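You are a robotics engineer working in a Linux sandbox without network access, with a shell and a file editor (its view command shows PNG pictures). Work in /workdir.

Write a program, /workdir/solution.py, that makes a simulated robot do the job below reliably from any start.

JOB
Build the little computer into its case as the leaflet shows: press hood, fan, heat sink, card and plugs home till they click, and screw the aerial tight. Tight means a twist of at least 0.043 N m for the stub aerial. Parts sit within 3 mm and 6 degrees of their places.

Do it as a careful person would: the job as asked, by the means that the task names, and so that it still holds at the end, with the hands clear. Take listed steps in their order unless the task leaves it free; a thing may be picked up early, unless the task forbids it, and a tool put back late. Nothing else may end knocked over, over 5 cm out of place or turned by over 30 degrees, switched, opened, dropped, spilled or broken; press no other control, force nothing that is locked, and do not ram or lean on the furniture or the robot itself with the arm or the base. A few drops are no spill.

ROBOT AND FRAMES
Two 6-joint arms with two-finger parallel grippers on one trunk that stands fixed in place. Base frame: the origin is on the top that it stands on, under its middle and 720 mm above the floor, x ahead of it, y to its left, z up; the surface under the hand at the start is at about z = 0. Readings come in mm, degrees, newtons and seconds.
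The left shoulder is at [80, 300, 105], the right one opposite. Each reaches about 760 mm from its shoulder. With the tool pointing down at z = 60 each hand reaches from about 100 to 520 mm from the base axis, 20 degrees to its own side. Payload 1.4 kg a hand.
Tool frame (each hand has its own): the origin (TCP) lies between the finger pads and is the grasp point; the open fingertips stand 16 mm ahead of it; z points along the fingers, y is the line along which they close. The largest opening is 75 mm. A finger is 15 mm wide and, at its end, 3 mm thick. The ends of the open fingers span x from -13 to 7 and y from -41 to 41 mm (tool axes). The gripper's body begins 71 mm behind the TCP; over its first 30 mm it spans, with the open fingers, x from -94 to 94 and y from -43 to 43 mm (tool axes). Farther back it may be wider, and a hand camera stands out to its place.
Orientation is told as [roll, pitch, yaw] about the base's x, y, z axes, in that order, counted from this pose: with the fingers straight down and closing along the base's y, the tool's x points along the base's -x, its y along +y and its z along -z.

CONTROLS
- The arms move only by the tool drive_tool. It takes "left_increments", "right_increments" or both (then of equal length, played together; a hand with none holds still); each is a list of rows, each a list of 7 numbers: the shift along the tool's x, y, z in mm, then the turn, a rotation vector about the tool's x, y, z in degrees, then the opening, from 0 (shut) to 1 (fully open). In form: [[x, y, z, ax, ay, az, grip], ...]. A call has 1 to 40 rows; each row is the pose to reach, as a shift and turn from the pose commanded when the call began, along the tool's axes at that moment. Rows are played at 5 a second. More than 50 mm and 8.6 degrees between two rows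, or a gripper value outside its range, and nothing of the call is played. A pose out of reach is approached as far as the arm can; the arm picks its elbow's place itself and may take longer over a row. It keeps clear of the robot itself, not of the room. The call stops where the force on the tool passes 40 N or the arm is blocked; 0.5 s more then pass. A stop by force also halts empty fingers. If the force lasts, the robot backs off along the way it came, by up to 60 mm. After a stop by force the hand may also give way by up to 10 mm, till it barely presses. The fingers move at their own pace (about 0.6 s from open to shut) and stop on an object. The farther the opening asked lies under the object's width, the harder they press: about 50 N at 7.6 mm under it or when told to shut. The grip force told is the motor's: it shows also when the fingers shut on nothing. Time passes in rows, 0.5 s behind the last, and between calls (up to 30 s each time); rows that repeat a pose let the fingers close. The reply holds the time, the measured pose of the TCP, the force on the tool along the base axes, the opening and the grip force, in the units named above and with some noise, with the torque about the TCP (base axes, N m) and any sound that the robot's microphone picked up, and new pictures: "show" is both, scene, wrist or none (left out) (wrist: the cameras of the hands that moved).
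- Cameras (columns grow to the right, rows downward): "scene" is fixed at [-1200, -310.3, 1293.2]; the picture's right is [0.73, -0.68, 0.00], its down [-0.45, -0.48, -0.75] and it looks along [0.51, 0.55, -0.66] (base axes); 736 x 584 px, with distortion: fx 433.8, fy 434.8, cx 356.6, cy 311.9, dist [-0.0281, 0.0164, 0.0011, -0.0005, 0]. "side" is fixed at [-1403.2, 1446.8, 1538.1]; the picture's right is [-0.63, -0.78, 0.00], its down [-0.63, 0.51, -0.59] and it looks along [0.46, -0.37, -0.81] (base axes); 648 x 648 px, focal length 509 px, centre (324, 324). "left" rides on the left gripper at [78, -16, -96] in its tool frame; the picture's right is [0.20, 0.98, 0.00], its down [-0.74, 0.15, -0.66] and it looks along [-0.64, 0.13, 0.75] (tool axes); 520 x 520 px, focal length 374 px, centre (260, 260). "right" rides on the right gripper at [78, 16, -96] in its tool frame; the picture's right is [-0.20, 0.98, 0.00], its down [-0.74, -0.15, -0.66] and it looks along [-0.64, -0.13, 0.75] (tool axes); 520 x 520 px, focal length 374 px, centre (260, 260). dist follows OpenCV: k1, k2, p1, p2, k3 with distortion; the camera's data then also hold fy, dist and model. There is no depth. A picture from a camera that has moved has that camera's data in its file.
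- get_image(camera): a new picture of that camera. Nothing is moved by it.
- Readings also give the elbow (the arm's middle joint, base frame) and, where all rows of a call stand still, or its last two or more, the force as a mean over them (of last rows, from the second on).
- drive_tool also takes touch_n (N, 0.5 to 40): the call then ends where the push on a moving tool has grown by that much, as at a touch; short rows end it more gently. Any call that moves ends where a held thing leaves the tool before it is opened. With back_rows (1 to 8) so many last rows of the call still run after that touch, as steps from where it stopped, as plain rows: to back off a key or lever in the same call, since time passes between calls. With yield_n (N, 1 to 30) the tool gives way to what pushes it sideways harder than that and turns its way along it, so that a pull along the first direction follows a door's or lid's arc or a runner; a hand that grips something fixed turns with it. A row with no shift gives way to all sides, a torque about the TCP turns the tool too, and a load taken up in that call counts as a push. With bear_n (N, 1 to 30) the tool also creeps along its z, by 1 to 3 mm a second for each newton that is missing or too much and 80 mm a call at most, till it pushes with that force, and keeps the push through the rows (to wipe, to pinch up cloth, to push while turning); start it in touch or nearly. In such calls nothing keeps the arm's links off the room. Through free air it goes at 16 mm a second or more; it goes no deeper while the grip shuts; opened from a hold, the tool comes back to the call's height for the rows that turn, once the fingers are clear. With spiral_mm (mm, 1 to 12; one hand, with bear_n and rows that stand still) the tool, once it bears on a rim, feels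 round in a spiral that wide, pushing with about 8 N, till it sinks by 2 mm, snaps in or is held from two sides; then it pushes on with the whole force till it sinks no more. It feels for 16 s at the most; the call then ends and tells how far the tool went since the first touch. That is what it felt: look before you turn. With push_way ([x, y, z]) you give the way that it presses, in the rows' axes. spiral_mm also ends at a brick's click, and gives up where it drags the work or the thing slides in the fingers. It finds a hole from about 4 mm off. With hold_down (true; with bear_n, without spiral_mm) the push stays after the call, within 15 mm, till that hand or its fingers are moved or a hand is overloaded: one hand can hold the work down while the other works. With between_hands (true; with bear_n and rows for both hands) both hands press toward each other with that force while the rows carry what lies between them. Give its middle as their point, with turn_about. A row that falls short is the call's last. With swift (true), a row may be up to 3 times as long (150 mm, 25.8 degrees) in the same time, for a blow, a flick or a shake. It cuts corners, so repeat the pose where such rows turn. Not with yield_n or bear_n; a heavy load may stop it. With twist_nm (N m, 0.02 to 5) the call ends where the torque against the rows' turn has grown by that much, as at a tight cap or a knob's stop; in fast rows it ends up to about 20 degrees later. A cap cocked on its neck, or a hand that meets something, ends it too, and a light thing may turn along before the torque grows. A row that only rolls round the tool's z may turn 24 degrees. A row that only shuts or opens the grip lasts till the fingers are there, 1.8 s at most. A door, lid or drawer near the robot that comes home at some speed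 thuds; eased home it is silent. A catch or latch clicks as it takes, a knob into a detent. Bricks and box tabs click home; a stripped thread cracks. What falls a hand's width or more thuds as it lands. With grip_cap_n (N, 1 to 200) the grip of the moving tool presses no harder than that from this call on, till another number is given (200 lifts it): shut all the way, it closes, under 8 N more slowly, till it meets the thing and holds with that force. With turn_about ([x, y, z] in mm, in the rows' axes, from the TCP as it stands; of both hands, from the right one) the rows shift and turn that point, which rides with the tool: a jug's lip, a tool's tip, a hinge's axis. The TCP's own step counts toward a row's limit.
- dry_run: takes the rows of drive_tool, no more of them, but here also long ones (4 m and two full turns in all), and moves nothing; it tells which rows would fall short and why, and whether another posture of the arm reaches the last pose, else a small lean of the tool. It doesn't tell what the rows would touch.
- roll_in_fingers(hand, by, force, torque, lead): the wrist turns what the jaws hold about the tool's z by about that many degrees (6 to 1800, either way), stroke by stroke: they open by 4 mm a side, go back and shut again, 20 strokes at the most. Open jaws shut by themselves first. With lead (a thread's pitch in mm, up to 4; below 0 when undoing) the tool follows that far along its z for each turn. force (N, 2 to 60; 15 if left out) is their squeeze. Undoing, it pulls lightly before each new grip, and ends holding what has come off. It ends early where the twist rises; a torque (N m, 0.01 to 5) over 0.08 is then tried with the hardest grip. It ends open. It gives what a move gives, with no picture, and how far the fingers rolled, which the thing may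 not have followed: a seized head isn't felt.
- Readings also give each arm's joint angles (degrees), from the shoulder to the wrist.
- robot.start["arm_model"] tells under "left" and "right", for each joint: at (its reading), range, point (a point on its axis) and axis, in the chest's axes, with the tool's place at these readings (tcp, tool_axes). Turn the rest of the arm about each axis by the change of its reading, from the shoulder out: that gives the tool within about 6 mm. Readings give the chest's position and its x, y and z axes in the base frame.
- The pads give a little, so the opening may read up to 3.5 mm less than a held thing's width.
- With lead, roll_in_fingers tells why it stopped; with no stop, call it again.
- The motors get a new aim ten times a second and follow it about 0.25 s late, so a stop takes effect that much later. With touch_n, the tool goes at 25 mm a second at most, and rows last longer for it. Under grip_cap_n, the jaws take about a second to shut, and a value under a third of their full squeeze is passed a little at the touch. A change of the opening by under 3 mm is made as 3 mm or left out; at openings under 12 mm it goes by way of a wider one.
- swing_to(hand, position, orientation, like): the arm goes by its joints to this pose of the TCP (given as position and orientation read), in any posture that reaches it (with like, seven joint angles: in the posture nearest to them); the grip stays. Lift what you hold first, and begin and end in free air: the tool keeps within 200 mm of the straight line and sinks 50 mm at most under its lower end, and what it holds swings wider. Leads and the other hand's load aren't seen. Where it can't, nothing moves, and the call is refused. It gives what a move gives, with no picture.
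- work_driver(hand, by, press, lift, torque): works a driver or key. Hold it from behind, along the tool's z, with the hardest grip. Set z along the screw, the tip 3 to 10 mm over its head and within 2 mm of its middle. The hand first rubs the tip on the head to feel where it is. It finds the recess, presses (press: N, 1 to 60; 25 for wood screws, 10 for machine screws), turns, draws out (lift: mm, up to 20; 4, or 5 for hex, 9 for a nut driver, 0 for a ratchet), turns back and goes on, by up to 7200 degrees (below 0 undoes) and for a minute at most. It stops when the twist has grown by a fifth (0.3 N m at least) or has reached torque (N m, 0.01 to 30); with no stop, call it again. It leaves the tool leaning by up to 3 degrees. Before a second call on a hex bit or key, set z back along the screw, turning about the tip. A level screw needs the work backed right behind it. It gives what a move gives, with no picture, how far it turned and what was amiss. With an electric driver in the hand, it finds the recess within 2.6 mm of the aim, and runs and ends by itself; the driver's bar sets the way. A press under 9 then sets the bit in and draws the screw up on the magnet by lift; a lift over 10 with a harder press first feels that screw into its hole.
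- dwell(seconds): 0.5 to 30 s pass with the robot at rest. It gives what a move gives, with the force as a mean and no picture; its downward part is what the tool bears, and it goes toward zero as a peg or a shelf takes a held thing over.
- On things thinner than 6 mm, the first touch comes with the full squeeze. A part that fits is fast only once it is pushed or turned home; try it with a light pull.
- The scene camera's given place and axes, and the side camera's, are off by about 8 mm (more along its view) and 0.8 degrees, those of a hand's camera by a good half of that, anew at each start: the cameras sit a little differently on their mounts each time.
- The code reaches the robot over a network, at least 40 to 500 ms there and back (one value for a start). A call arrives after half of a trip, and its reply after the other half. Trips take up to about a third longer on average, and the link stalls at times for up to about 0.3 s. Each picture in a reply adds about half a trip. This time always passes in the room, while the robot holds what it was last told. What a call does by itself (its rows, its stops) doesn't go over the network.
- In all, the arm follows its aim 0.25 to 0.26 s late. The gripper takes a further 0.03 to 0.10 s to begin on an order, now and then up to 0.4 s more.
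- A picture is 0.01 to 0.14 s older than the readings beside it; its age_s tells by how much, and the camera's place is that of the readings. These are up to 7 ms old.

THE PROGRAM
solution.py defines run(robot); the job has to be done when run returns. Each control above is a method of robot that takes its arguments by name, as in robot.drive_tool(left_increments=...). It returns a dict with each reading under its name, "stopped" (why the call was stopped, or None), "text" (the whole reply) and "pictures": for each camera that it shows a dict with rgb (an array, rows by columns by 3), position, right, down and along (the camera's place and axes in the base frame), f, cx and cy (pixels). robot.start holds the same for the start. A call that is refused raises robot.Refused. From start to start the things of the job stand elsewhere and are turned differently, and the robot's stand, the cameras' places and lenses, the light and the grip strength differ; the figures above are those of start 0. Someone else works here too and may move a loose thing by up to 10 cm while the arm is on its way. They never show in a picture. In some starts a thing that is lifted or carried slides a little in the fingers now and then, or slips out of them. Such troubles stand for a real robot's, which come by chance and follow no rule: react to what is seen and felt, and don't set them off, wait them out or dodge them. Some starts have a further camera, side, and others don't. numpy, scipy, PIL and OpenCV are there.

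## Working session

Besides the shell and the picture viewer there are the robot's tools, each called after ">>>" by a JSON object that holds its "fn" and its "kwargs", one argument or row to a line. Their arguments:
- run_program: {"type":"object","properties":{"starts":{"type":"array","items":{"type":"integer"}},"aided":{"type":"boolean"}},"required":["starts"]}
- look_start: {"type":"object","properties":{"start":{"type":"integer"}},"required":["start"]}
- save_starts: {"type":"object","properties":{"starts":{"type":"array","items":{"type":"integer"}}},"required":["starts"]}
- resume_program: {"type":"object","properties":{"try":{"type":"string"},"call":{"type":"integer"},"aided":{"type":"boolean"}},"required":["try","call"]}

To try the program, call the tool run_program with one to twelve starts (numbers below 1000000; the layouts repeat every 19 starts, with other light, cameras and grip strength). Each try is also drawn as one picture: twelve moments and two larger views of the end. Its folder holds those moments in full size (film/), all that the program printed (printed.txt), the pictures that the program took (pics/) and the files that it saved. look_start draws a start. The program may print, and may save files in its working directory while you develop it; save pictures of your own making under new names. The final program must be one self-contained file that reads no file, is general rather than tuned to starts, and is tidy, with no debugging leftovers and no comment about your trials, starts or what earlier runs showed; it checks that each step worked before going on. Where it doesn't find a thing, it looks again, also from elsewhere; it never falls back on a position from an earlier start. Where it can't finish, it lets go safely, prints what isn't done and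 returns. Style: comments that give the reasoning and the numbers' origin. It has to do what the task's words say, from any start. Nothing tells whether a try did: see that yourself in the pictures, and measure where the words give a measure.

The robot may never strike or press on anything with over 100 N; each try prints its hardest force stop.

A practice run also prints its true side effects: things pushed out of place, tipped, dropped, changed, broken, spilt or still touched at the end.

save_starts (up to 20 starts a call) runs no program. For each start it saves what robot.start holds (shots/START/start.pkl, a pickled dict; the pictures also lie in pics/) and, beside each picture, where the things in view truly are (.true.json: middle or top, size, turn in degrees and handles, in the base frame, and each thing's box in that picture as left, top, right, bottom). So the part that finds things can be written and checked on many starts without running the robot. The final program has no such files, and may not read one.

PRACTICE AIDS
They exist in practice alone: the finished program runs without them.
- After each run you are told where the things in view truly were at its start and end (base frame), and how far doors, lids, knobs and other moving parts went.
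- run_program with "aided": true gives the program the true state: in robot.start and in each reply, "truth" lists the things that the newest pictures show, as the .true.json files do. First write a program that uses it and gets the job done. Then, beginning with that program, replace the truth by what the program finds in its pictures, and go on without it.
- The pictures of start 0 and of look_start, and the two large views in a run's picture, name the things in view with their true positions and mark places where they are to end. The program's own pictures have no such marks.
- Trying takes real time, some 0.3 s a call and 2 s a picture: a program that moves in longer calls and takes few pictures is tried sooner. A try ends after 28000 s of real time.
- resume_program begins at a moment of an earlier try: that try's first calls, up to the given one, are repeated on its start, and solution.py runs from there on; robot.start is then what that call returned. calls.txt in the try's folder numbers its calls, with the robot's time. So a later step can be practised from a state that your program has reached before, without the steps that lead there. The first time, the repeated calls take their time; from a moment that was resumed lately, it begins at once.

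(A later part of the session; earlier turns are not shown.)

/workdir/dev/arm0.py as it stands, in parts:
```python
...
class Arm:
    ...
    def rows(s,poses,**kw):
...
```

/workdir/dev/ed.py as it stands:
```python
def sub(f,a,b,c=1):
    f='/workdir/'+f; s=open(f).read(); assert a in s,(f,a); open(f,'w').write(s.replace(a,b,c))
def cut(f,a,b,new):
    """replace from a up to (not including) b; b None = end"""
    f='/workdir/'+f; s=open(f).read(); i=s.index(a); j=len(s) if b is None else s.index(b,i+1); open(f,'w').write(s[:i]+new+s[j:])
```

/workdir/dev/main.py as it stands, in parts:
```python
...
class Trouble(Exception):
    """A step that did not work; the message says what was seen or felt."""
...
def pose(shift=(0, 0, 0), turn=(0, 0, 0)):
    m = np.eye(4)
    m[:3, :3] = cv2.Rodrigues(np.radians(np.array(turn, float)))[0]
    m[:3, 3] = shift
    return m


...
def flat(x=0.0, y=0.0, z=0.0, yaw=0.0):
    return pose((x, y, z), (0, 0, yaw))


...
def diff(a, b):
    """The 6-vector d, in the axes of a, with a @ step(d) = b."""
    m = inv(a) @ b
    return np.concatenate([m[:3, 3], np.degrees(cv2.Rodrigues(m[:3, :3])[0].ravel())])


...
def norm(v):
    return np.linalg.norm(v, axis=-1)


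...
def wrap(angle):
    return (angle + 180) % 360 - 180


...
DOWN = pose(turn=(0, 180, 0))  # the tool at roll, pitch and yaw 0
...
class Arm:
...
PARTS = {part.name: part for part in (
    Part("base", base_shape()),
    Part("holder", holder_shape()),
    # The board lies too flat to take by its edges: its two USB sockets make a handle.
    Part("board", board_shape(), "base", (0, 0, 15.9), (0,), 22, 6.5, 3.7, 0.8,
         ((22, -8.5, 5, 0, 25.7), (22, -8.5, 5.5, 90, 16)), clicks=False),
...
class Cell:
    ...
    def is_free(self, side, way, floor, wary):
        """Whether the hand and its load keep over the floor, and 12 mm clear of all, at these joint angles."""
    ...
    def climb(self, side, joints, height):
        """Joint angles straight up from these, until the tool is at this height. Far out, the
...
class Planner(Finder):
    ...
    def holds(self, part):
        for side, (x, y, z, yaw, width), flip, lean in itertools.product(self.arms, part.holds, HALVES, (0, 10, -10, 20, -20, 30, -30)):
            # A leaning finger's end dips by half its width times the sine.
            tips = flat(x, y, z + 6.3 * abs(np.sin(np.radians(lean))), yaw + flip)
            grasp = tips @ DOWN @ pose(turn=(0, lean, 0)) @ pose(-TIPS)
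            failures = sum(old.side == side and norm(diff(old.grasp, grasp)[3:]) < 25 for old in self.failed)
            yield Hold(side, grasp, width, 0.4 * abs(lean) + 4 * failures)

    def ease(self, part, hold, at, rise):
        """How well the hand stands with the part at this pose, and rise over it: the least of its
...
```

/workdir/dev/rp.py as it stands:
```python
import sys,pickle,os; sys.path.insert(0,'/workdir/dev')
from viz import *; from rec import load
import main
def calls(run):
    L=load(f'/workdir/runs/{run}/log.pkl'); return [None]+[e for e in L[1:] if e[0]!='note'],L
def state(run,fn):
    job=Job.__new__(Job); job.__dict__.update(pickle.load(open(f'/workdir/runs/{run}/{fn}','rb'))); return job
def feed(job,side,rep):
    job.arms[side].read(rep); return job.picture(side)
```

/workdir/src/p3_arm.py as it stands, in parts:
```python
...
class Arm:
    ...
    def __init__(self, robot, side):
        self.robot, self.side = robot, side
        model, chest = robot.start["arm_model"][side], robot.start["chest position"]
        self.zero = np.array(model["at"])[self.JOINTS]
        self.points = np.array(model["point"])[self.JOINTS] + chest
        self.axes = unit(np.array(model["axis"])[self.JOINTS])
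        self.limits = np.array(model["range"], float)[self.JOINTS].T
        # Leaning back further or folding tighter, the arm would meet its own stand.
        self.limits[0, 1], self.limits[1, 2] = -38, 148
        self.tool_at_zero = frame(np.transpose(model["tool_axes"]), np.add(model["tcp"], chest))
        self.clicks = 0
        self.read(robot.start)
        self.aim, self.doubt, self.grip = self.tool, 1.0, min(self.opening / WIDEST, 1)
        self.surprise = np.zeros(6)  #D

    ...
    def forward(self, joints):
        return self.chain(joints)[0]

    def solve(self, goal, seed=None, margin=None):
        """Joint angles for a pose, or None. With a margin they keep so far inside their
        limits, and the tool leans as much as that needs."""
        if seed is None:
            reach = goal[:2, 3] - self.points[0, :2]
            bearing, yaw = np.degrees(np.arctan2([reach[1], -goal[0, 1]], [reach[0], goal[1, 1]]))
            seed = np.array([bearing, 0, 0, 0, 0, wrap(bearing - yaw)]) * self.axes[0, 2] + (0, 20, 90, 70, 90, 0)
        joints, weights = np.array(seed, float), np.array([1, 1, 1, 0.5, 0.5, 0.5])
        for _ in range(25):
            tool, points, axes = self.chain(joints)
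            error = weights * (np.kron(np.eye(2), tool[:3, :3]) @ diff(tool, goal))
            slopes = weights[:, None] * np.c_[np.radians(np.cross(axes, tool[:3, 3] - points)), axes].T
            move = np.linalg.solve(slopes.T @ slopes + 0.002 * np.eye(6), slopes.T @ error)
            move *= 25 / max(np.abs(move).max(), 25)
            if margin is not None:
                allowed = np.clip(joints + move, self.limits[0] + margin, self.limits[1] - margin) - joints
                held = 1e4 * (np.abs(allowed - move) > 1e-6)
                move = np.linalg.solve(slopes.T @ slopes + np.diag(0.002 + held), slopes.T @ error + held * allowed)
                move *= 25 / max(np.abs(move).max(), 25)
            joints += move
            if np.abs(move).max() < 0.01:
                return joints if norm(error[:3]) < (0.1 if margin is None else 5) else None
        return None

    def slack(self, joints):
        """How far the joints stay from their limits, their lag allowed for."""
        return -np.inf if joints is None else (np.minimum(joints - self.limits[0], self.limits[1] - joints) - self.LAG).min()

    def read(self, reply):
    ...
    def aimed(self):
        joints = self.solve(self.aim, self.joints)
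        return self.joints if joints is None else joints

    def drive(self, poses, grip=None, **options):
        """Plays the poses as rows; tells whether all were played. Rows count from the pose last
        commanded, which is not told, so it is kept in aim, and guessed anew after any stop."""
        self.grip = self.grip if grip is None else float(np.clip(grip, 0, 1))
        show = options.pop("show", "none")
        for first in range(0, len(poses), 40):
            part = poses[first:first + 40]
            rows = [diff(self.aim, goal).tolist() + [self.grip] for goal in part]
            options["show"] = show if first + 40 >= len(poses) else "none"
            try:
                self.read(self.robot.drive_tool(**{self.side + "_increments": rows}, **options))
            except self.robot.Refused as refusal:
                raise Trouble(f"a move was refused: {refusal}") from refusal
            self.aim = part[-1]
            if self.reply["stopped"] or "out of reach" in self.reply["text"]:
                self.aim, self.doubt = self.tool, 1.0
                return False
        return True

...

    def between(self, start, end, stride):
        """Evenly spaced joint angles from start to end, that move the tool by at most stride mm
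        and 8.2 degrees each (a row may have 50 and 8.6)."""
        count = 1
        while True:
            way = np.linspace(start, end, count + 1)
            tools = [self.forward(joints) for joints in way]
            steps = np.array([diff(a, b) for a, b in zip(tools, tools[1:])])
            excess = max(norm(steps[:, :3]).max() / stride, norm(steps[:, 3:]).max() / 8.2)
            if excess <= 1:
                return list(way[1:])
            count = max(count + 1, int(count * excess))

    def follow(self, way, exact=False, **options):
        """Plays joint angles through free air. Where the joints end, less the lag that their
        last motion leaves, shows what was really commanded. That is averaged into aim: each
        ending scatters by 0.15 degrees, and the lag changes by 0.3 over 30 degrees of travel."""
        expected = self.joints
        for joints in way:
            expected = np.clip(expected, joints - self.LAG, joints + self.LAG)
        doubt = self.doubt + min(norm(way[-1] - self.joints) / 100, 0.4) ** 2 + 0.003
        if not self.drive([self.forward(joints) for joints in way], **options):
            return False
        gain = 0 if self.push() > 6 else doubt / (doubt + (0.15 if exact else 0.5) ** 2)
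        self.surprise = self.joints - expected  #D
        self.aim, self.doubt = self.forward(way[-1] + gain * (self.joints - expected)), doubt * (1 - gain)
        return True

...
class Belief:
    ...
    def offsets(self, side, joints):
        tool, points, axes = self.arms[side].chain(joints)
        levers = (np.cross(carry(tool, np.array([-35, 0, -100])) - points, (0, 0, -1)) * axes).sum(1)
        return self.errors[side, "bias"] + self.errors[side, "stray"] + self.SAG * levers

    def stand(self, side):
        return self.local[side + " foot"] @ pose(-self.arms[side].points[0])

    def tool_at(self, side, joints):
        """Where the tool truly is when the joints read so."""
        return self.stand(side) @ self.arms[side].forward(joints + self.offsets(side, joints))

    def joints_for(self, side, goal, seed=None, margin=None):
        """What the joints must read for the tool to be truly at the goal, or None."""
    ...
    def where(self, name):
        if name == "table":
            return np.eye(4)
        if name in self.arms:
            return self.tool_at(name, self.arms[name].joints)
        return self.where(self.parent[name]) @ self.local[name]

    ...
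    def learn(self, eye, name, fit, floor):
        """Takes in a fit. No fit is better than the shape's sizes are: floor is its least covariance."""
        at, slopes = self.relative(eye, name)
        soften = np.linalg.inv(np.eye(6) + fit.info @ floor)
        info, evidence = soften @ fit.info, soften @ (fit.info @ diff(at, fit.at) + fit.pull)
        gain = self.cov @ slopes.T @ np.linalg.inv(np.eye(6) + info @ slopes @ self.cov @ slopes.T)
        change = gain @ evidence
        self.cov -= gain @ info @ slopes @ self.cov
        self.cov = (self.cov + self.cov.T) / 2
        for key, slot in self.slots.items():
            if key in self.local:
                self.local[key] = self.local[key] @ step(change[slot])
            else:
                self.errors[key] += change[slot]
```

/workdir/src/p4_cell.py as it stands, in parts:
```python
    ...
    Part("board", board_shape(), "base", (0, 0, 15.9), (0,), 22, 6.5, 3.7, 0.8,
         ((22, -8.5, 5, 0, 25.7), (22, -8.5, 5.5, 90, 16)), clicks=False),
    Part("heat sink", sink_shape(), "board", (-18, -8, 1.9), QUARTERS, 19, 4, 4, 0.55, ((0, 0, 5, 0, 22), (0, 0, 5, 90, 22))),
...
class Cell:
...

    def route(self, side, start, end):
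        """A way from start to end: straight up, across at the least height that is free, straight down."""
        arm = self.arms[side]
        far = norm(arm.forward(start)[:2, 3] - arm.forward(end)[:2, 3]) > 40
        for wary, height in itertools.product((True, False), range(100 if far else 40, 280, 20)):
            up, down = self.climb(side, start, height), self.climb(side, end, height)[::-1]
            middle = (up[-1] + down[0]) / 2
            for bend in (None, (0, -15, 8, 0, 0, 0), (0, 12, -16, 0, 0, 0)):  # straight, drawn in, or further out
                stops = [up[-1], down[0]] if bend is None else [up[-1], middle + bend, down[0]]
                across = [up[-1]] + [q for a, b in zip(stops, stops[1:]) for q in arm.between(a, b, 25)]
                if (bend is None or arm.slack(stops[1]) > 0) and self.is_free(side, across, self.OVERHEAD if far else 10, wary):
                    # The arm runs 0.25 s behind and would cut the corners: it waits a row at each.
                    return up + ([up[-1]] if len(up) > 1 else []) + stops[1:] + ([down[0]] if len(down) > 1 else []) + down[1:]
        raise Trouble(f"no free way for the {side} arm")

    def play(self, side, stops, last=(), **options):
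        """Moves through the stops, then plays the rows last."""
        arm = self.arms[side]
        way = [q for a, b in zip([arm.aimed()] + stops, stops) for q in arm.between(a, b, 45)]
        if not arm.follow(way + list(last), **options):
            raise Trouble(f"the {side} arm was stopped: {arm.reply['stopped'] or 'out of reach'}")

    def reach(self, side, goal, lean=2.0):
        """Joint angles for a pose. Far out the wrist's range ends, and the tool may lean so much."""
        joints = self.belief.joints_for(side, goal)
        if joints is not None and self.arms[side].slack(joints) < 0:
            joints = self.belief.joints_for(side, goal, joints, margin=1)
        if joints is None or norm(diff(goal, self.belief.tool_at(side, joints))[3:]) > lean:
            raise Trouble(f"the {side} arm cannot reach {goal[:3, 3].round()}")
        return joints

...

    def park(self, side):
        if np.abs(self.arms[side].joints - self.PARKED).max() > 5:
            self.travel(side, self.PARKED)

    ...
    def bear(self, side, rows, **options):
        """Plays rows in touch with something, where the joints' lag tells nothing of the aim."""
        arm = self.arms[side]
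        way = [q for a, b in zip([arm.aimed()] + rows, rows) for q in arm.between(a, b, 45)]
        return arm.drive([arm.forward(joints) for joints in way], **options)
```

```bash
cd /workdir/dev; cat > _t.py <<'E'
from rp import *
import glob
job=state('021_start60',sorted(os.path.basename(f) for f in glob.glob('/workdir/runs/021_start60/state*'))[-1])
print(sorted(os.path.basename(f) for f in glob.glob('/workdir/runs/021_start60/state*')))
arm=job.arms['left']
print('J4 / J3 / J2 by r,z (tool down)')
for z in (20,50,80,110,140,170):
    print(z,end=': ')
    for r in (100,130,160,200,250,300,350,400,450,500,530):
        q=arm.solve(flat(60+r,300,z)@DOWN)
        print('   ---     ' if q is None else f'{q[3]:3.0f}/{q[2]:3.0f}/{q[1]:3.0f}',end=' ')
    print()
print(arm.forward(job.PARKED.astype(float))[:3,3])
for s in (57,60,62,69,70,73):
    run=f'021_start{s}'; C,L=calls(run)
    job=state(run,sorted(os.path.basename(f) for f in glob.glob(f'/workdir/runs/{run}/state*'))[-1])
    for side in job.arms:
        j=[e[2][side+'_joint angles'] for e in C[1:] if side+'_joint angles' in e[2]]
        j=np.array(j); k=j[:,4].argmax(); q=j[k][Arm.JOINTS]
        print(s,side,'max J4',np.sort(j[:,4])[::-1][:40:5],'off',job.belief.offsets(side,q))
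E
python _t.py; grep -v '^   see\|^   sight' ../runs/021_start60/verbose.txt | cut -c1-200 | tail -32
```

```text
['state_017_surveyed.pkl', 'state_033_boar_picked.pkl', 'state_041_boar_done.pkl']
J4 / J3 / J2 by r,z (tool down)
20:  57/149/-26  54/144/-17  52/138/-10  51/130/ -1  52/119/ 10  55/106/ 20  59/ 90/ 30  67/ 72/ 42  79/ 44/ 57    ---         ---      
50:  65/143/-28  62/138/-20  60/133/-13  58/125/ -3  59/114/  7  61/101/ 18  66/ 86/ 29  73/ 66/ 41  88/ 33/ 59    ---         ---      
80:  73/136/-29  69/132/-21  67/127/-14  65/120/ -5  65/109/  6  68/ 96/ 16  72/ 80/ 28  80/ 60/ 41 100/ 14/ 65    ---         ---      
110:  79/129/-29  76/126/-22  74/121/-15  72/114/ -6  72/103/  5  74/ 90/ 16  79/ 74/ 28  87/ 51/ 42    ---         ---         ---      
140:  86/122/-28  83/119/-21  81/114/-15  79/107/ -6  79/ 96/  5  81/ 83/ 16  86/ 66/ 28  97/ 37/ 46    ---         ---         ---      
170:  92/115/-27  89/111/-20  87/106/-14  86/ 99/ -5  86/ 89/  6  88/ 75/ 17  94/ 55/ 31    ---         ---         ---         ---      
[257.11 352.7  164.35]
57 left max J4 [86.8 83.9 83.5 82.3 79.9 79.8 79.8 79.1] off [-0.84 -0.19  0.32  4.79 -0.24 -1.4 ]
57 right max J4 [86.  82.  80.8 80.8 80.  79.9 79.9 79.9] off [ 1.33  0.67 -0.22  1.43  1.47 -1.59]
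60 left max J4 [82.  80.4 80.3 80.3 80.3 80.3 75.6] off [ 0.81 -0.42  0.04 -1.    0.54  1.99]
60 right max J4 [84.7 81.3 80.7 80.7 76.9 70.9 65.4] off [-0.03  0.5  -0.15  0.51  1.67  1.01]
62 left max J4 [82.5 80.4 80.4 80.3 80.3 80.3 80.2 80.2] off [ 0.39 -0.19 -0.69 -2.25  0.01 -1.24]
62 right max J4 [86.7 82.  81.4 80.7 80.4 80.1 78.4 75.8] off [-0.39  0.29 -0.06  0.42  1.77 -2.68]
69 left max J4 [84.5 81.  80.8 80.6 80.6 80.5 75.1] off [-0.32  0.48 -0.13 -0.71 -1.43 -2.67]
69 right max J4 [85.9 85.  81.5 81.  80.5 80.5 75. ] off [ 0.61  0.55  0.06 -1.43  1.56  0.21]
70 left max J4 [86.6 86.  86.  86.  85.8 85.8 85.6 85.6] off [-0.71  0.47 -0.13 -1.58 -0.78  2.77]
70 right max J4 [85.1 81.3 80.9 80.6 80.5 80.4 80.4 80. ] off [-0.16  0.24 -0.07  1.48 -0.76  3.05]
73 left max J4 [82.8 81.  80.8 80.7 79.7 79.7 79.7 79.7] off [-0.11  0.37  0.32 -1.27 -1.19  1.43]
73 right max J4 [85.8 85.7 85.7 85.7 85.7 85.6 85.6 85.6] off [-0.66  0.17 -0.1   0.2  -1.7   3.5 ]
   [43 dry_run t=None] None ["right hand would fall short: row 10 (row 10: the arm would meet the robot's body; short by 21.0 mm and 3.0 degrees; no clear posture reaches the last pose from here; it d
   [44 dry_run t=None] None ["right hand would fall short: row 10 (row 10: the arm would meet the robot's body; short by 39.0 mm and 8.0 degrees; no clear posture reaches the last pose from here)"]
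PLAN heat sink left 22 8.0 board -3.7
Trouble with the heat sink: no free way for the left arm.
   [46 dry_run t=None] None ["right hand would fall short: row 10 (row 10: the arm would meet the robot's body; short by 39.0 mm and 5.0 degrees; no clear posture reaches the last pose from here; it d
   [47 dry_run t=None] None ["right hand would fall short: row 10 (row 10: the arm would meet the robot's body; short by 19.0 mm and 3.0 degrees; no clear posture reaches the last pose from here; it d
   [48 dry_run t=None] None ["right hand would fall short: row 10 (row 10: the arm would meet the robot's body; short by 38.0 mm and 6.0 degrees; no clear posture reaches the last pose from here)"]
PLAN heat sink left 22 12.0 board -7.7
Trouble with the heat sink: no free way for the left arm.
   [49 dry_run t=None] None ["right hand would fall short: row 10 (row 10: the arm would meet the robot's body; short by 39.0 mm and 5.0 degrees; no clear posture reaches the last pose from here; it d
   [50 dry_run t=None] None ["right hand would fall short: row 10 (row 10: the arm would meet the robot's body; short by 19.0 mm and 3.0 degrees; no clear posture reaches the last pose from here; it d
   [51 dry_run t=None] None ["right hand would fall short: row 10 (row 10: the arm would meet the robot's body; short by 38.0 mm and 6.0 degrees; no clear posture reaches the last pose from here)"]
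PLAN heat sink left 22 16.0 board -11.7
Trouble with the heat sink: no free way for the left arm.
   [52 dry_run t=None] None ["right hand would fall short: row 10 (row 10: the arm would meet the robot's body; short by 39.0 mm and 5.0 degrees; no clear posture reaches the last pose from here; it d
   [53 dry_run t=None] None ["right hand would fall short: row 10 (row 10: the arm would meet the robot's body; short by 19.0 mm and 3.0 degrees; no clear posture reaches the last pose from here; it d
   [54 dry_run t=None] None ["right hand would fall short: row 10 (row 10: the arm would meet the robot's body; short by 38.0 mm and 6.0 degrees; no clear posture reaches the last pose from here)"]
PLAN heat sink left 22 20.0 board -15.7
Trouble with the heat sink: no free way for the left arm.
   [55 dry_run t=None] None ["right hand would fall short: row 10 (row 10: the arm would meet the robot's body; short by 39.0 mm and 5.0 degrees; no clear posture reaches the last pose from here; it d
   [56 dry_run t=None] None ["right hand would fall short: row 10 (row 10: the arm would meet the robot's body; short by 19.0 mm and 3.0 degrees; no clear posture reaches the last pose from here; it d
   [57 dry_run t=None] None ["right hand would fall short: row 10 (row 10: the arm would meet the robot's body; short by 38.0 mm and 6.0 degrees; no clear posture reaches the last pose from here)"]
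PLAN heat sink left 22 24.0 board -19.7
Trouble with the heat sink: no free way for the left arm.
   [58 dry_run t=None] None ["right hand would fall short: row 10 (row 10: the arm would meet the robot's body; short by 39.0 mm and 5.0 degrees; no clear posture reaches the last pose from here; it d
   [59 dry_run t=None] None ["right hand would fall short: row 10 (row 10: the arm would meet the robot's body; short by 19.0 mm and 3.0 degrees; no clear posture reaches the last pose from here; it d
   [60 dry_run t=None] None ["right hand would fall short: row 10 (row 10: the arm would meet the robot's body; short by 38.0 mm and 6.0 degrees; no clear posture reaches the last pose from here)"]
PLAN heat sink left 22 28.0 board -23.7
Trouble with the heat sink: no free way for the left arm.
Giving up: the heat sink has failed six times.
Not done: the heat sink is not in its place; the card is not in its place; the hood is not in its place; the fan is not in its place; the aerial is not in its place; the receiver is not in its place; 
END 60 None 37.240289614
```

```bash
cd /workdir/dev; cat > _t.py <<'E'
from rp import *
import glob
job=state('021_start60','state_041_boar_done.pkl')
Arm.would_fit=lambda s,q: False
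part=PARTS['heat sink']; print(job.belief.where('heat sink')[:3,3], np.degrees(np.arctan2(*job.belief.where('heat sink')[[1,0],0])))
job.arms['right'].joints=job.PARKED.astype(float); job.arms['left'].joints=job.PARKED.astype(float)
for h in job.holds(part):
    at=job.belief.where(part.name); q=job.belief.joints_for(h.side,at@h.grasp)
    print(h.side,h.cost,None if q is None else q.round(),round(job.ease(part,h,at,20),1))
    if q is not None and h.side=='left' and job.ease(part,h,at,20)>0:
        up=job.climb('left',q,200); print('    climb',[ (job.belief.tool_at('left',x)[2,3].round(), job.is_free('left',[x],80,True), job.is_free('left',[x],80,False)) for x in up])
E
python _t.py; grep -v '^   see\|^   sight' ../runs/021_start57/verbose.txt | cut -c1-220 | grep -n -A22 'aeri_done' | head -60
```

```text
[ 132.48 -241.29    0.14] 22.811631302437352
left 0.0 None -inf
left 4.0 None -inf
left 4.0 None -inf
left 8.0 [71. 75. 14. 89. 68. 94.] -3.0
left 8.0 None -inf
left 12.0 [68. 78. 14. 89. 58. 90.] -2.8
left 12.0 None -inf
left 0.0 None -inf
left 4.0 None -inf
left 4.0 None -inf
left 8.0 None -inf
left 8.0 None -inf
left 12.0 None -inf
left 12.0 None -inf
left 0.0 [  83.   63.   32.   86.   89. -166.] -49.7
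left 4.0 [  84.   47.   64.   60.   92. -165.] -48.8
left 4.0 None -inf
left 8.0 [  85.   38.   83.   40.   95. -164.] -48.4
left 8.0 None -inf
left 12.0 [  86.   33.   98.   21.   98. -164.] -48.6
left 12.0 None -inf
left 0.0 None -inf
left 4.0 None -inf
left 4.0 None -inf
left 8.0 None -inf
left 8.0 [82. 60. 37. 64. 94. 13.] 4.1
    climb [(np.float64(22.0), False, False), (np.float64(44.0), False, False), (np.float64(66.0), False, False)]
left 12.0 None -inf
left 12.0 [83. 46. 67. 40. 97. 13.] 4.5
    climb [(np.float64(21.0), False, False), (np.float64(44.0), False, False), (np.float64(66.0), False, False), (np.float64(88.0), False, False), (np.float64(111.0), True, True), (np.float64(133.0), True, True), (np.float64(155.0), False, True)]
right 0.0 [ 33. -28. 150.  58.  88.  10.] -4.3
right 4.0 [ 32. -15. 145.  60.  86.   7.] 0.8
right 4.0 [ 37. -43. 154.  58.  90.  13.] -8.7
right 8.0 [ 30.  -3. 140.  63.  85.   6.] 6.1
right 8.0 [ 43. -58. 158.  60.  95.  18.] -22.1
right 12.0 [ 29.   9. 134.  67.  85.   4.] -3.2
right 12.0 [ 57. -72. 161.  65. 104.  30.] -36.5
right 0.0 [  50.  -56.  158.   77.   88. -154.] -37.8
right 4.0 [  78.  -68.  161.   81.   96. -126.] -32.6
right 4.0 [  40.  -41.  154.   76.   85. -164.] -48.3
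right 8.0 [138. -62. 164.  86. 106. -64.] -26.8
right 8.0 [  35.  -27.  149.   77.   84. -170.] -53.6
right 12.0 [169. -43. 167.  81. 105. -31.] -21.3
right 12.0 [  33.  -14.  144.   80.   83. -173.] -56.9
right 0.0 [ 60. -35. 153.  62.  88. -54.] -7.3
right 4.0 [ 70. -25. 151.  61.  95. -43.] -4.9
right 4.0 [ 44. -42. 154.  64.  78. -70.] -8.3
right 8.0 [ 78. -13. 148.  62.  99. -35.] -1.9
right 8.0 [ 24. -43. 154.  68.  68. -89.] -8.6
right 12.0 [ 82.  -1. 144.  64. 103. -28.] 0.5
right 12.0 [   5.  -36.  154.   73.   60. -112.] -8.2
right 0.0 [ 12. -42. 155.  67.  88.  78.] -9.6
right 4.0 [ -5. -35. 155.  65.  79.  60.] -9.7
right 4.0 [ 32. -42. 154.  69.  98.  98.] -8.2
right 8.0 [-18. -25. 155.  64.  73.  47.] -9.0
right 8.0 [ 50. -35. 152.  73. 106. 118.] -6.1
right 12.0 [-26. -12. 153.  63.  69.  36.] -7.4
right 12.0 [ 64. -25. 149.  76. 110. 134.] -18.1
183:STATE 145 aeri_done t 374.5 cpu 43.1
184-  hover [  0.81 -12.36 -20.89   6.54   0.3    1.25] [ 0.42  1.34 -2.8  -1.02 -0.73 -0.27]
185-  hover [ -4.41 -11.08  -0.94   3.24  -0.12  -0.38] [-0.37 -0.83  1.19 -1.88  0.08 -0.22]
186-  hover [ -0.86 -11.07  -0.76   3.25   0.13  -0.14] [-0.12 -0.84  1.3  -1.95 -0.03  0.02]
187-   [150 drive_tool t=388.8] None ['left hand out of reach, approached as far as the arm can: row 1 (row 1: joint 4 at its end (1 is at the shoulder); short by 11.0 mm and 1.0 degrees)']
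188-Trouble with the aerial: the left arm was stopped: out of reach.
189-   [151 drive_tool t=390.4] None ['left hand out of reach, approached as far as the arm can: row 1 (row 1: joint 4 at its end (1 is at the shoulder); short by 7.0 mm and 1.0 degrees)']
190-Trouble with the aerial: the left arm was stopped: out of reach.
191-  hover [ -0.16   4.72 -12.39   3.07   0.59  -0.06] [ 0.28 -2.29  2.99 -0.32  0.39  0.15]
192-   [153 drive_tool t=393.8] None ['left hand out of reach, approached as far as the arm can: row 1 (row 1: joint 4 at its end (1 is at the shoulder); short by 23.0 mm and 5.0 degrees)']
193-Trouble with the aerial: the left arm was stopped: out of reach.
194-  hover [ -1.02   4.81 -11.69   3.03   0.27  -0.06] [ 0.03 -0.31  1.58 -0.41  0.3  -0.01]
195-   [155 drive_tool t=397.2] None ['left hand out of reach, approached as far as the arm can: row 1 (row 1: joint 4 at its end (1 is at the shoulder); short by 12.0 mm and 2.0 degrees)']
196-Trouble with the aerial: the left arm was stopped: out of reach.
197-  hover [  1.2    0.13 -19.46   4.64   1.42  -0.08] [ 0.05 -0.41  0.25 -0.59 -0.39 -0.08]
198-   [157 drive_tool t=400.7] None ['left hand out of reach, approached as far as the arm can: row 1 (row 1: joint 4 at its end (1 is at the shoulder); short by 10.0 mm and 2.0 degrees)']
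199-Trouble with the aerial: the left arm was stopped: out of reach.
200-  hover [ -1.13  -3.12 -21.11   5.24   1.68  -0.02] [-0.17  0.06  0.01 -0.67 -0.93 -0.24]
201-   [159 drive_tool t=404.0] None ['left hand out of reach, approached as far as the arm can: row 1 (row 1: joint 4 at its end (1 is at the shoulder); short by 9.0 mm and 2.0 degrees)']
202-Trouble with the aerial: the left arm was stopped: out of reach.
203-Giving up: the aerial has failed six times.
204-Not done: the receiver is not in its place; the stick is not in its place; the aerial is not tight.
205-END 160 407.7 45.834340383
```

```bash
cd /workdir/dev; cat > _t.py <<'E'
from rp import *
C,L=calls('021_start57')
for i,e in enumerate(C):
    if e and 'left_joint angles' in e[2] and 'left_increments' in e[1] and (i>=143 or e[2]['left_joint angles'][4]>82):
        r=e[2]; print(i,len(e[1]['left_increments']),r['left_joint angles'],r['left_position'],r['left_ft_force'],r['left_wrist_torque'],r['left_opening'])
E
python _t.py; ls ../runs/021_start57/ov | tail -12
```

```text
7 5 [-14.5, -29.9, 0.0, 111.8, 82.3, 69.8, 110.6] [274.2, 256.1, 224.4] [0.7, 1.3, 2.6] [-0.03, 0.02, -0.06] 0.0
8 39 [59.3, -20.2, 0.0, 105.8, 82.5, 128.8, -109.8] [289.6, 180.3, 260.3] [-0.4, 2.0, -2.2] [-0.01, 0.08, -0.02] 0.0
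147 13 [41.1, 33.2, 0.0, 52.2, 83.4, 89.4, 91.3] [370.1, -31.1, 170.6] [-6.1, 4.8, -4.5] [-0.15, -0.24, -0.05] 24.9
148 6 [40.8, 35.0, 0.0, 53.7, 83.5, 89.9, 92.4] [371.2, -27.3, 149.4] [-0.1, 0.3, 0.7] [-0.21, -0.16, -0.04] 24.9
149 6 [41.2, 35.1, 0.0, 53.6, 83.5, 89.6, 92.5] [368.6, -30.3, 149.2] [-1.0, 1.0, 1.1] [-0.28, -0.21, -0.07] 24.9
150 6 [40.4, 34.9, 0.0, 53.2, 83.5, 88.1, 92.2] [371.0, -29.7, 154.1] [-3.1, 1.7, -4.1] [-0.19, -0.36, 0.02] 24.9
151 3 [40.3, 34.0, 0.0, 53.3, 83.7, 87.4, 92.1] [368.6, -28.8, 160.5] [5.6, -5.1, 1.9] [-0.18, -0.29, 0.02] 24.9
152 3 [41.1, 31.3, 0.0, 56.8, 84.2, 89.2, 92.3] [356.4, -20.1, 161.4] [5.3, -4.2, 1.4] [-0.24, -0.18, -0.01] 24.9
153 6 [41.1, 31.3, 0.0, 56.9, 84.2, 89.2, 92.3] [356.4, -20.1, 161.4] [5.2, -4.3, 1.2] [-0.25, -0.22, -0.02] 24.9
154 3 [41.1, 31.2, 0.0, 57.0, 84.1, 89.5, 92.3] [356.8, -19.6, 160.8] [-1.6, 2.2, -4.1] [-0.27, -0.23, -0.07] 24.9
155 6 [40.8, 31.1, 0.0, 56.2, 83.9, 88.6, 92.2] [359.1, -21.5, 166.6] [-2.0, 1.0, -4.0] [-0.14, -0.28, 0.0] 24.9
156 3 [40.9, 31.1, 0.0, 55.7, 83.9, 88.4, 92.2] [359.6, -23.4, 169.1] [-3.7, 3.9, -5.6] [-0.25, -0.22, 0.03] 24.9
157 6 [40.3, 31.0, 0.0, 54.9, 83.7, 87.6, 92.0] [363.2, -23.8, 174.5] [-6.0, 3.6, -5.6] [-0.16, -0.27, 0.02] 24.9
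158 3 [40.5, 31.5, 0.0, 54.8, 83.8, 87.9, 91.7] [362.7, -24.6, 170.5] [-2.2, 1.9, -1.0] [-0.25, -0.23, 0.01] 24.9
159 6 [40.2, 31.6, 0.0, 55.0, 83.6, 87.4, 91.6] [363.8, -23.8, 169.5] [-7.1, 4.7, -5.0] [-0.16, -0.27, 0.02] 24.9
160 13 [-15.3, -6.7, 0.0, 96.5, 86.8, 92.5, -0.4] [255.3, 361.2, 186.1] [3.1, 0.1, 2.3] [-0.05, -0.07, 0.05] 24.9
140.jpg
141.jpg
142.jpg
143.jpg
145.jpg
147.jpg
148.jpg
149.jpg
152.jpg
154.jpg
156.jpg
158.jpg
```

```bash
cd /workdir/dev; cat > _e.py <<'E'
from ed import *
f='src/p3_arm.py'
sub(f,'''        # Leaning back further or folding tighter, the arm would meet its own stand.
        self.limits[0, 1], self.limits[1, 2] = -38, 148
''','''        # Leaning back further or folding tighter, the arm would meet its own stand; at 12 degrees
        # the elbow is straight, and near that small moves of the tool need large ones of the joints.
        self.limits[0, 1], self.limits[:, 2] = -38, (22, 150)
''')
cut(f,'    def drive(self, poses','    def between(','''    def rows(self, poses):
        return {self.side + "_increments": [diff(self.aim, goal).tolist() + [self.grip] for goal in poses]}

    def passes(self, poses):
        """Asks the arm whether it could play these poses, clear of its stops and of the robot itself."""
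        some = poses[::-int(np.ceil(len(poses) / 40))][::-1]
        try:
            return "fall short" not in self.robot.dry_run(**self.rows(some))["text"]
        except self.robot.Refused:
            return False

    def drive(self, poses, grip=None, **options):
        """Plays the poses as rows; tells whether all were played. Rows count from the pose last
        commanded, which is not told, so it is kept in aim, and guessed anew after any stop."""
        if any(goal is not self.aim for goal in poses) and not self.passes(poses):
            raise Trouble(f"the {self.side} arm would fall short")
        self.grip = self.grip if grip is None else float(np.clip(grip, 0, 1))
        show = options.pop("show", "none")
        for first in range(0, len(poses), 40):
            part = poses[first:first + 40]
            options["show"] = show if first + 40 >= len(poses) else "none"
            try:
                self.read(self.robot.drive_tool(**self.rows(part), **options))
            except self.robot.Refused as refusal:
                raise Trouble(f"a move was refused: {refusal}") from refusal
            self.aim = part[-1]
            if self.reply["stopped"] or "out of reach" in self.reply["text"]:
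                self.aim, self.doubt = self.tool, 1.0
                return False
        return True

    def steady(self):
        """Makes the aim certain again: a swing sets it, even one to where the tool already is."""
        place = {key: self.reply[f"{self.side}_{key}"] for key in ("position", "orientation")}
        try:
            tool = self.tool
            self.read(self.robot.swing_to(hand=self.side, like=self.reply[self.side + "_joint angles"], **place))
            self.aim, self.doubt = tool, 0.1
        except self.robot.Refused:
            self.doubt = 1.0

''')
sub(f,'''            else:
                self.errors[key] += change[slot]
''','''            else:
                self.errors[key] += change[slot]
        for side, arm in self.arms.items():
            # The wrist's pitch cannot be aimed over 86.5 degrees, and may stick where it truly is at 88.
            arm.limits[1, 3] = min(86.5, 88 - self.errors[side, "bias"][3])
''')
f='src/p4_cell.py'
sub(f,'((22, -8.5, 5, 0, 25.7), (22, -8.5, 5.5, 90, 16))','((22, -9.5, 7, 0, 25.7), (22, -8.5, 6.5, 90, 16))')
cut(f,'    def route(self','    def play(','''    def route(self, side, end):
        """A way to these joint angles: straight up, across at the least height that is free, straight
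        down. It is given as the stops between which all joints move evenly."""
        arm, refusals = self.arms[side], 0
        far = norm(arm.tool[:2, 3] - arm.forward(end)[:2, 3]) > 40
        floor = self.OVERHEAD if far else 10
        for wary, height in itertools.product((True, False), range(100 if far else 40, 280, 20)):
            up, down = self.climb(side, arm.joints, height), self.climb(side, end, height)[::-1]
            if not self.is_free(side, [up[-1], down[0]], floor, wary):
                continue
            middle = (up[-1] + down[0]) / 2
            # Straight, drawn in, further out, or by the arm's own side.
            for bend in ([], [middle + (0, -15, 8, 0, 0, 0)], [middle + (0, 12, -16, 0, 0, 0)], [np.r_[self.PARKED[:5], middle[5]]]):
                across = [up[-1]] + bend + [down[0]]
                if min(map(arm.slack, bend), default=1) > 0 and self.is_free(side, arm.through(across, 25), floor, wary):
                    # The arm runs 0.25 s behind and would cut the corners: it waits a row at each.
                    stops = up[1:] + up[1:][-1:] + across[1:] + down[:-1][:1] + down[1:]
                    if arm.passes([arm.forward(joints) for joints in arm.through([arm.aimed()] + stops, 45)]):
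                        return stops
                    refusals += 1
            if refusals > 7:
                break
        raise Trouble(f"no free way for the {side} arm")

''')
sub(f,'''        way = [q for a, b in zip([arm.aimed()] + stops, stops) for q in arm.between(a, b, 45)]
        if not arm.follow(way + list(last), **options):''','''        if not arm.follow(arm.through([arm.aimed()] + stops, 45) + list(last), **options):''')
cut(f,'    def reach(self','    def park(','''    def reach(self, side, goal, lean=2.0, margin=1):
        """Joint angles for a pose. To keep them so far from their limits, the tool may lean so much."""
        joints = self.belief.joints_for(side, goal)
        if joints is None or self.arms[side].slack(joints) < margin - 1:
            joints = self.belief.joints_for(side, goal, self.arms[side].guess(goal) if joints is None else joints, margin)
        if joints is None or norm(diff(goal, self.belief.tool_at(side, joints))[3:]) > lean:
            raise Trouble(f"the {side} arm cannot reach {goal[:3, 3].round()}")
        return joints

    def travel(self, side, joints, **options):
        self.play(side, self.route(side, joints), [joints] * 2, **options)

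''')
sub(f,'''        way = [q for a, b in zip([arm.aimed()] + rows, rows) for q in arm.between(a, b, 45)]
        return arm.drive([arm.forward(joints) for joints in way], **options)''','''        return arm.drive([arm.forward(joints) for joints in arm.through([arm.aimed()] + rows, 45)], **options)''')
f='src/p3_arm.py'
sub(f,'''    def follow(self''','''    def through(self, stops, stride):
        return [joints for start, end in zip(stops, stops[1:]) for joints in self.between(start, end, stride)]

    def follow(self''')
cut(f,'    def solve(self','        for _ in range(25)','''    def guess(self, goal):
        """Joint angles that point the arm at a pose, with the elbow up."""
        reach = goal[:2, 3] - self.points[0, :2]
        bearing, yaw = np.degrees(np.arctan2([reach[1], -goal[0, 1]], [reach[0], goal[1, 1]]))
        return np.array([bearing, 0, 0, 0, 0, wrap(bearing - yaw)]) * self.axes[0, 2] + (0, 20, 90, 70, 90, 0)

    def solve(self, goal, seed=None, margin=None):
        """Joint angles for a pose, or None. With a margin they keep so far inside their
        limits, and the tool leans as much as that needs."""
        joints, weights = np.array(self.guess(goal) if seed is None else seed, float), np.array([1, 1, 1, 0.5, 0.5, 0.5])
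''')
E
python _e.py; sed -n '/def solve/,/return None/p' ../src/p3_arm.py
```

```text
    def solve(self, goal, seed=None, margin=None):
        """Joint angles for a pose, or None. With a margin they keep so far inside their
        limits, and the tool leans as much as that needs."""
        joints, weights = np.array(self.guess(goal) if seed is None else seed, float), np.array([1, 1, 1, 0.5, 0.5, 0.5])
        for _ in range(25):
            tool, points, axes = self.chain(joints)
            error = weights * (np.kron(np.eye(2), tool[:3, :3]) @ diff(tool, goal))
            slopes = weights[:, None] * np.c_[np.radians(np.cross(axes, tool[:3, 3] - points)), axes].T
            move = np.linalg.solve(slopes.T @ slopes + 0.002 * np.eye(6), slopes.T @ error)
            move *= 25 / max(np.abs(move).max(), 25)
            if margin is not None:
                allowed = np.clip(joints + move, self.limits[0] + margin, self.limits[1] - margin) - joints
                held = 1e4 * (np.abs(allowed - move) > 1e-6)
                move = np.linalg.solve(slopes.T @ slopes + np.diag(0.002 + held), slopes.T @ error + held * allowed)
                move *= 25 / max(np.abs(move).max(), 25)
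            joints += move
            if np.abs(move).max() < 0.01:
                return joints if norm(error[:3]) < (0.1 if margin is None else 5) else None
        return None
```

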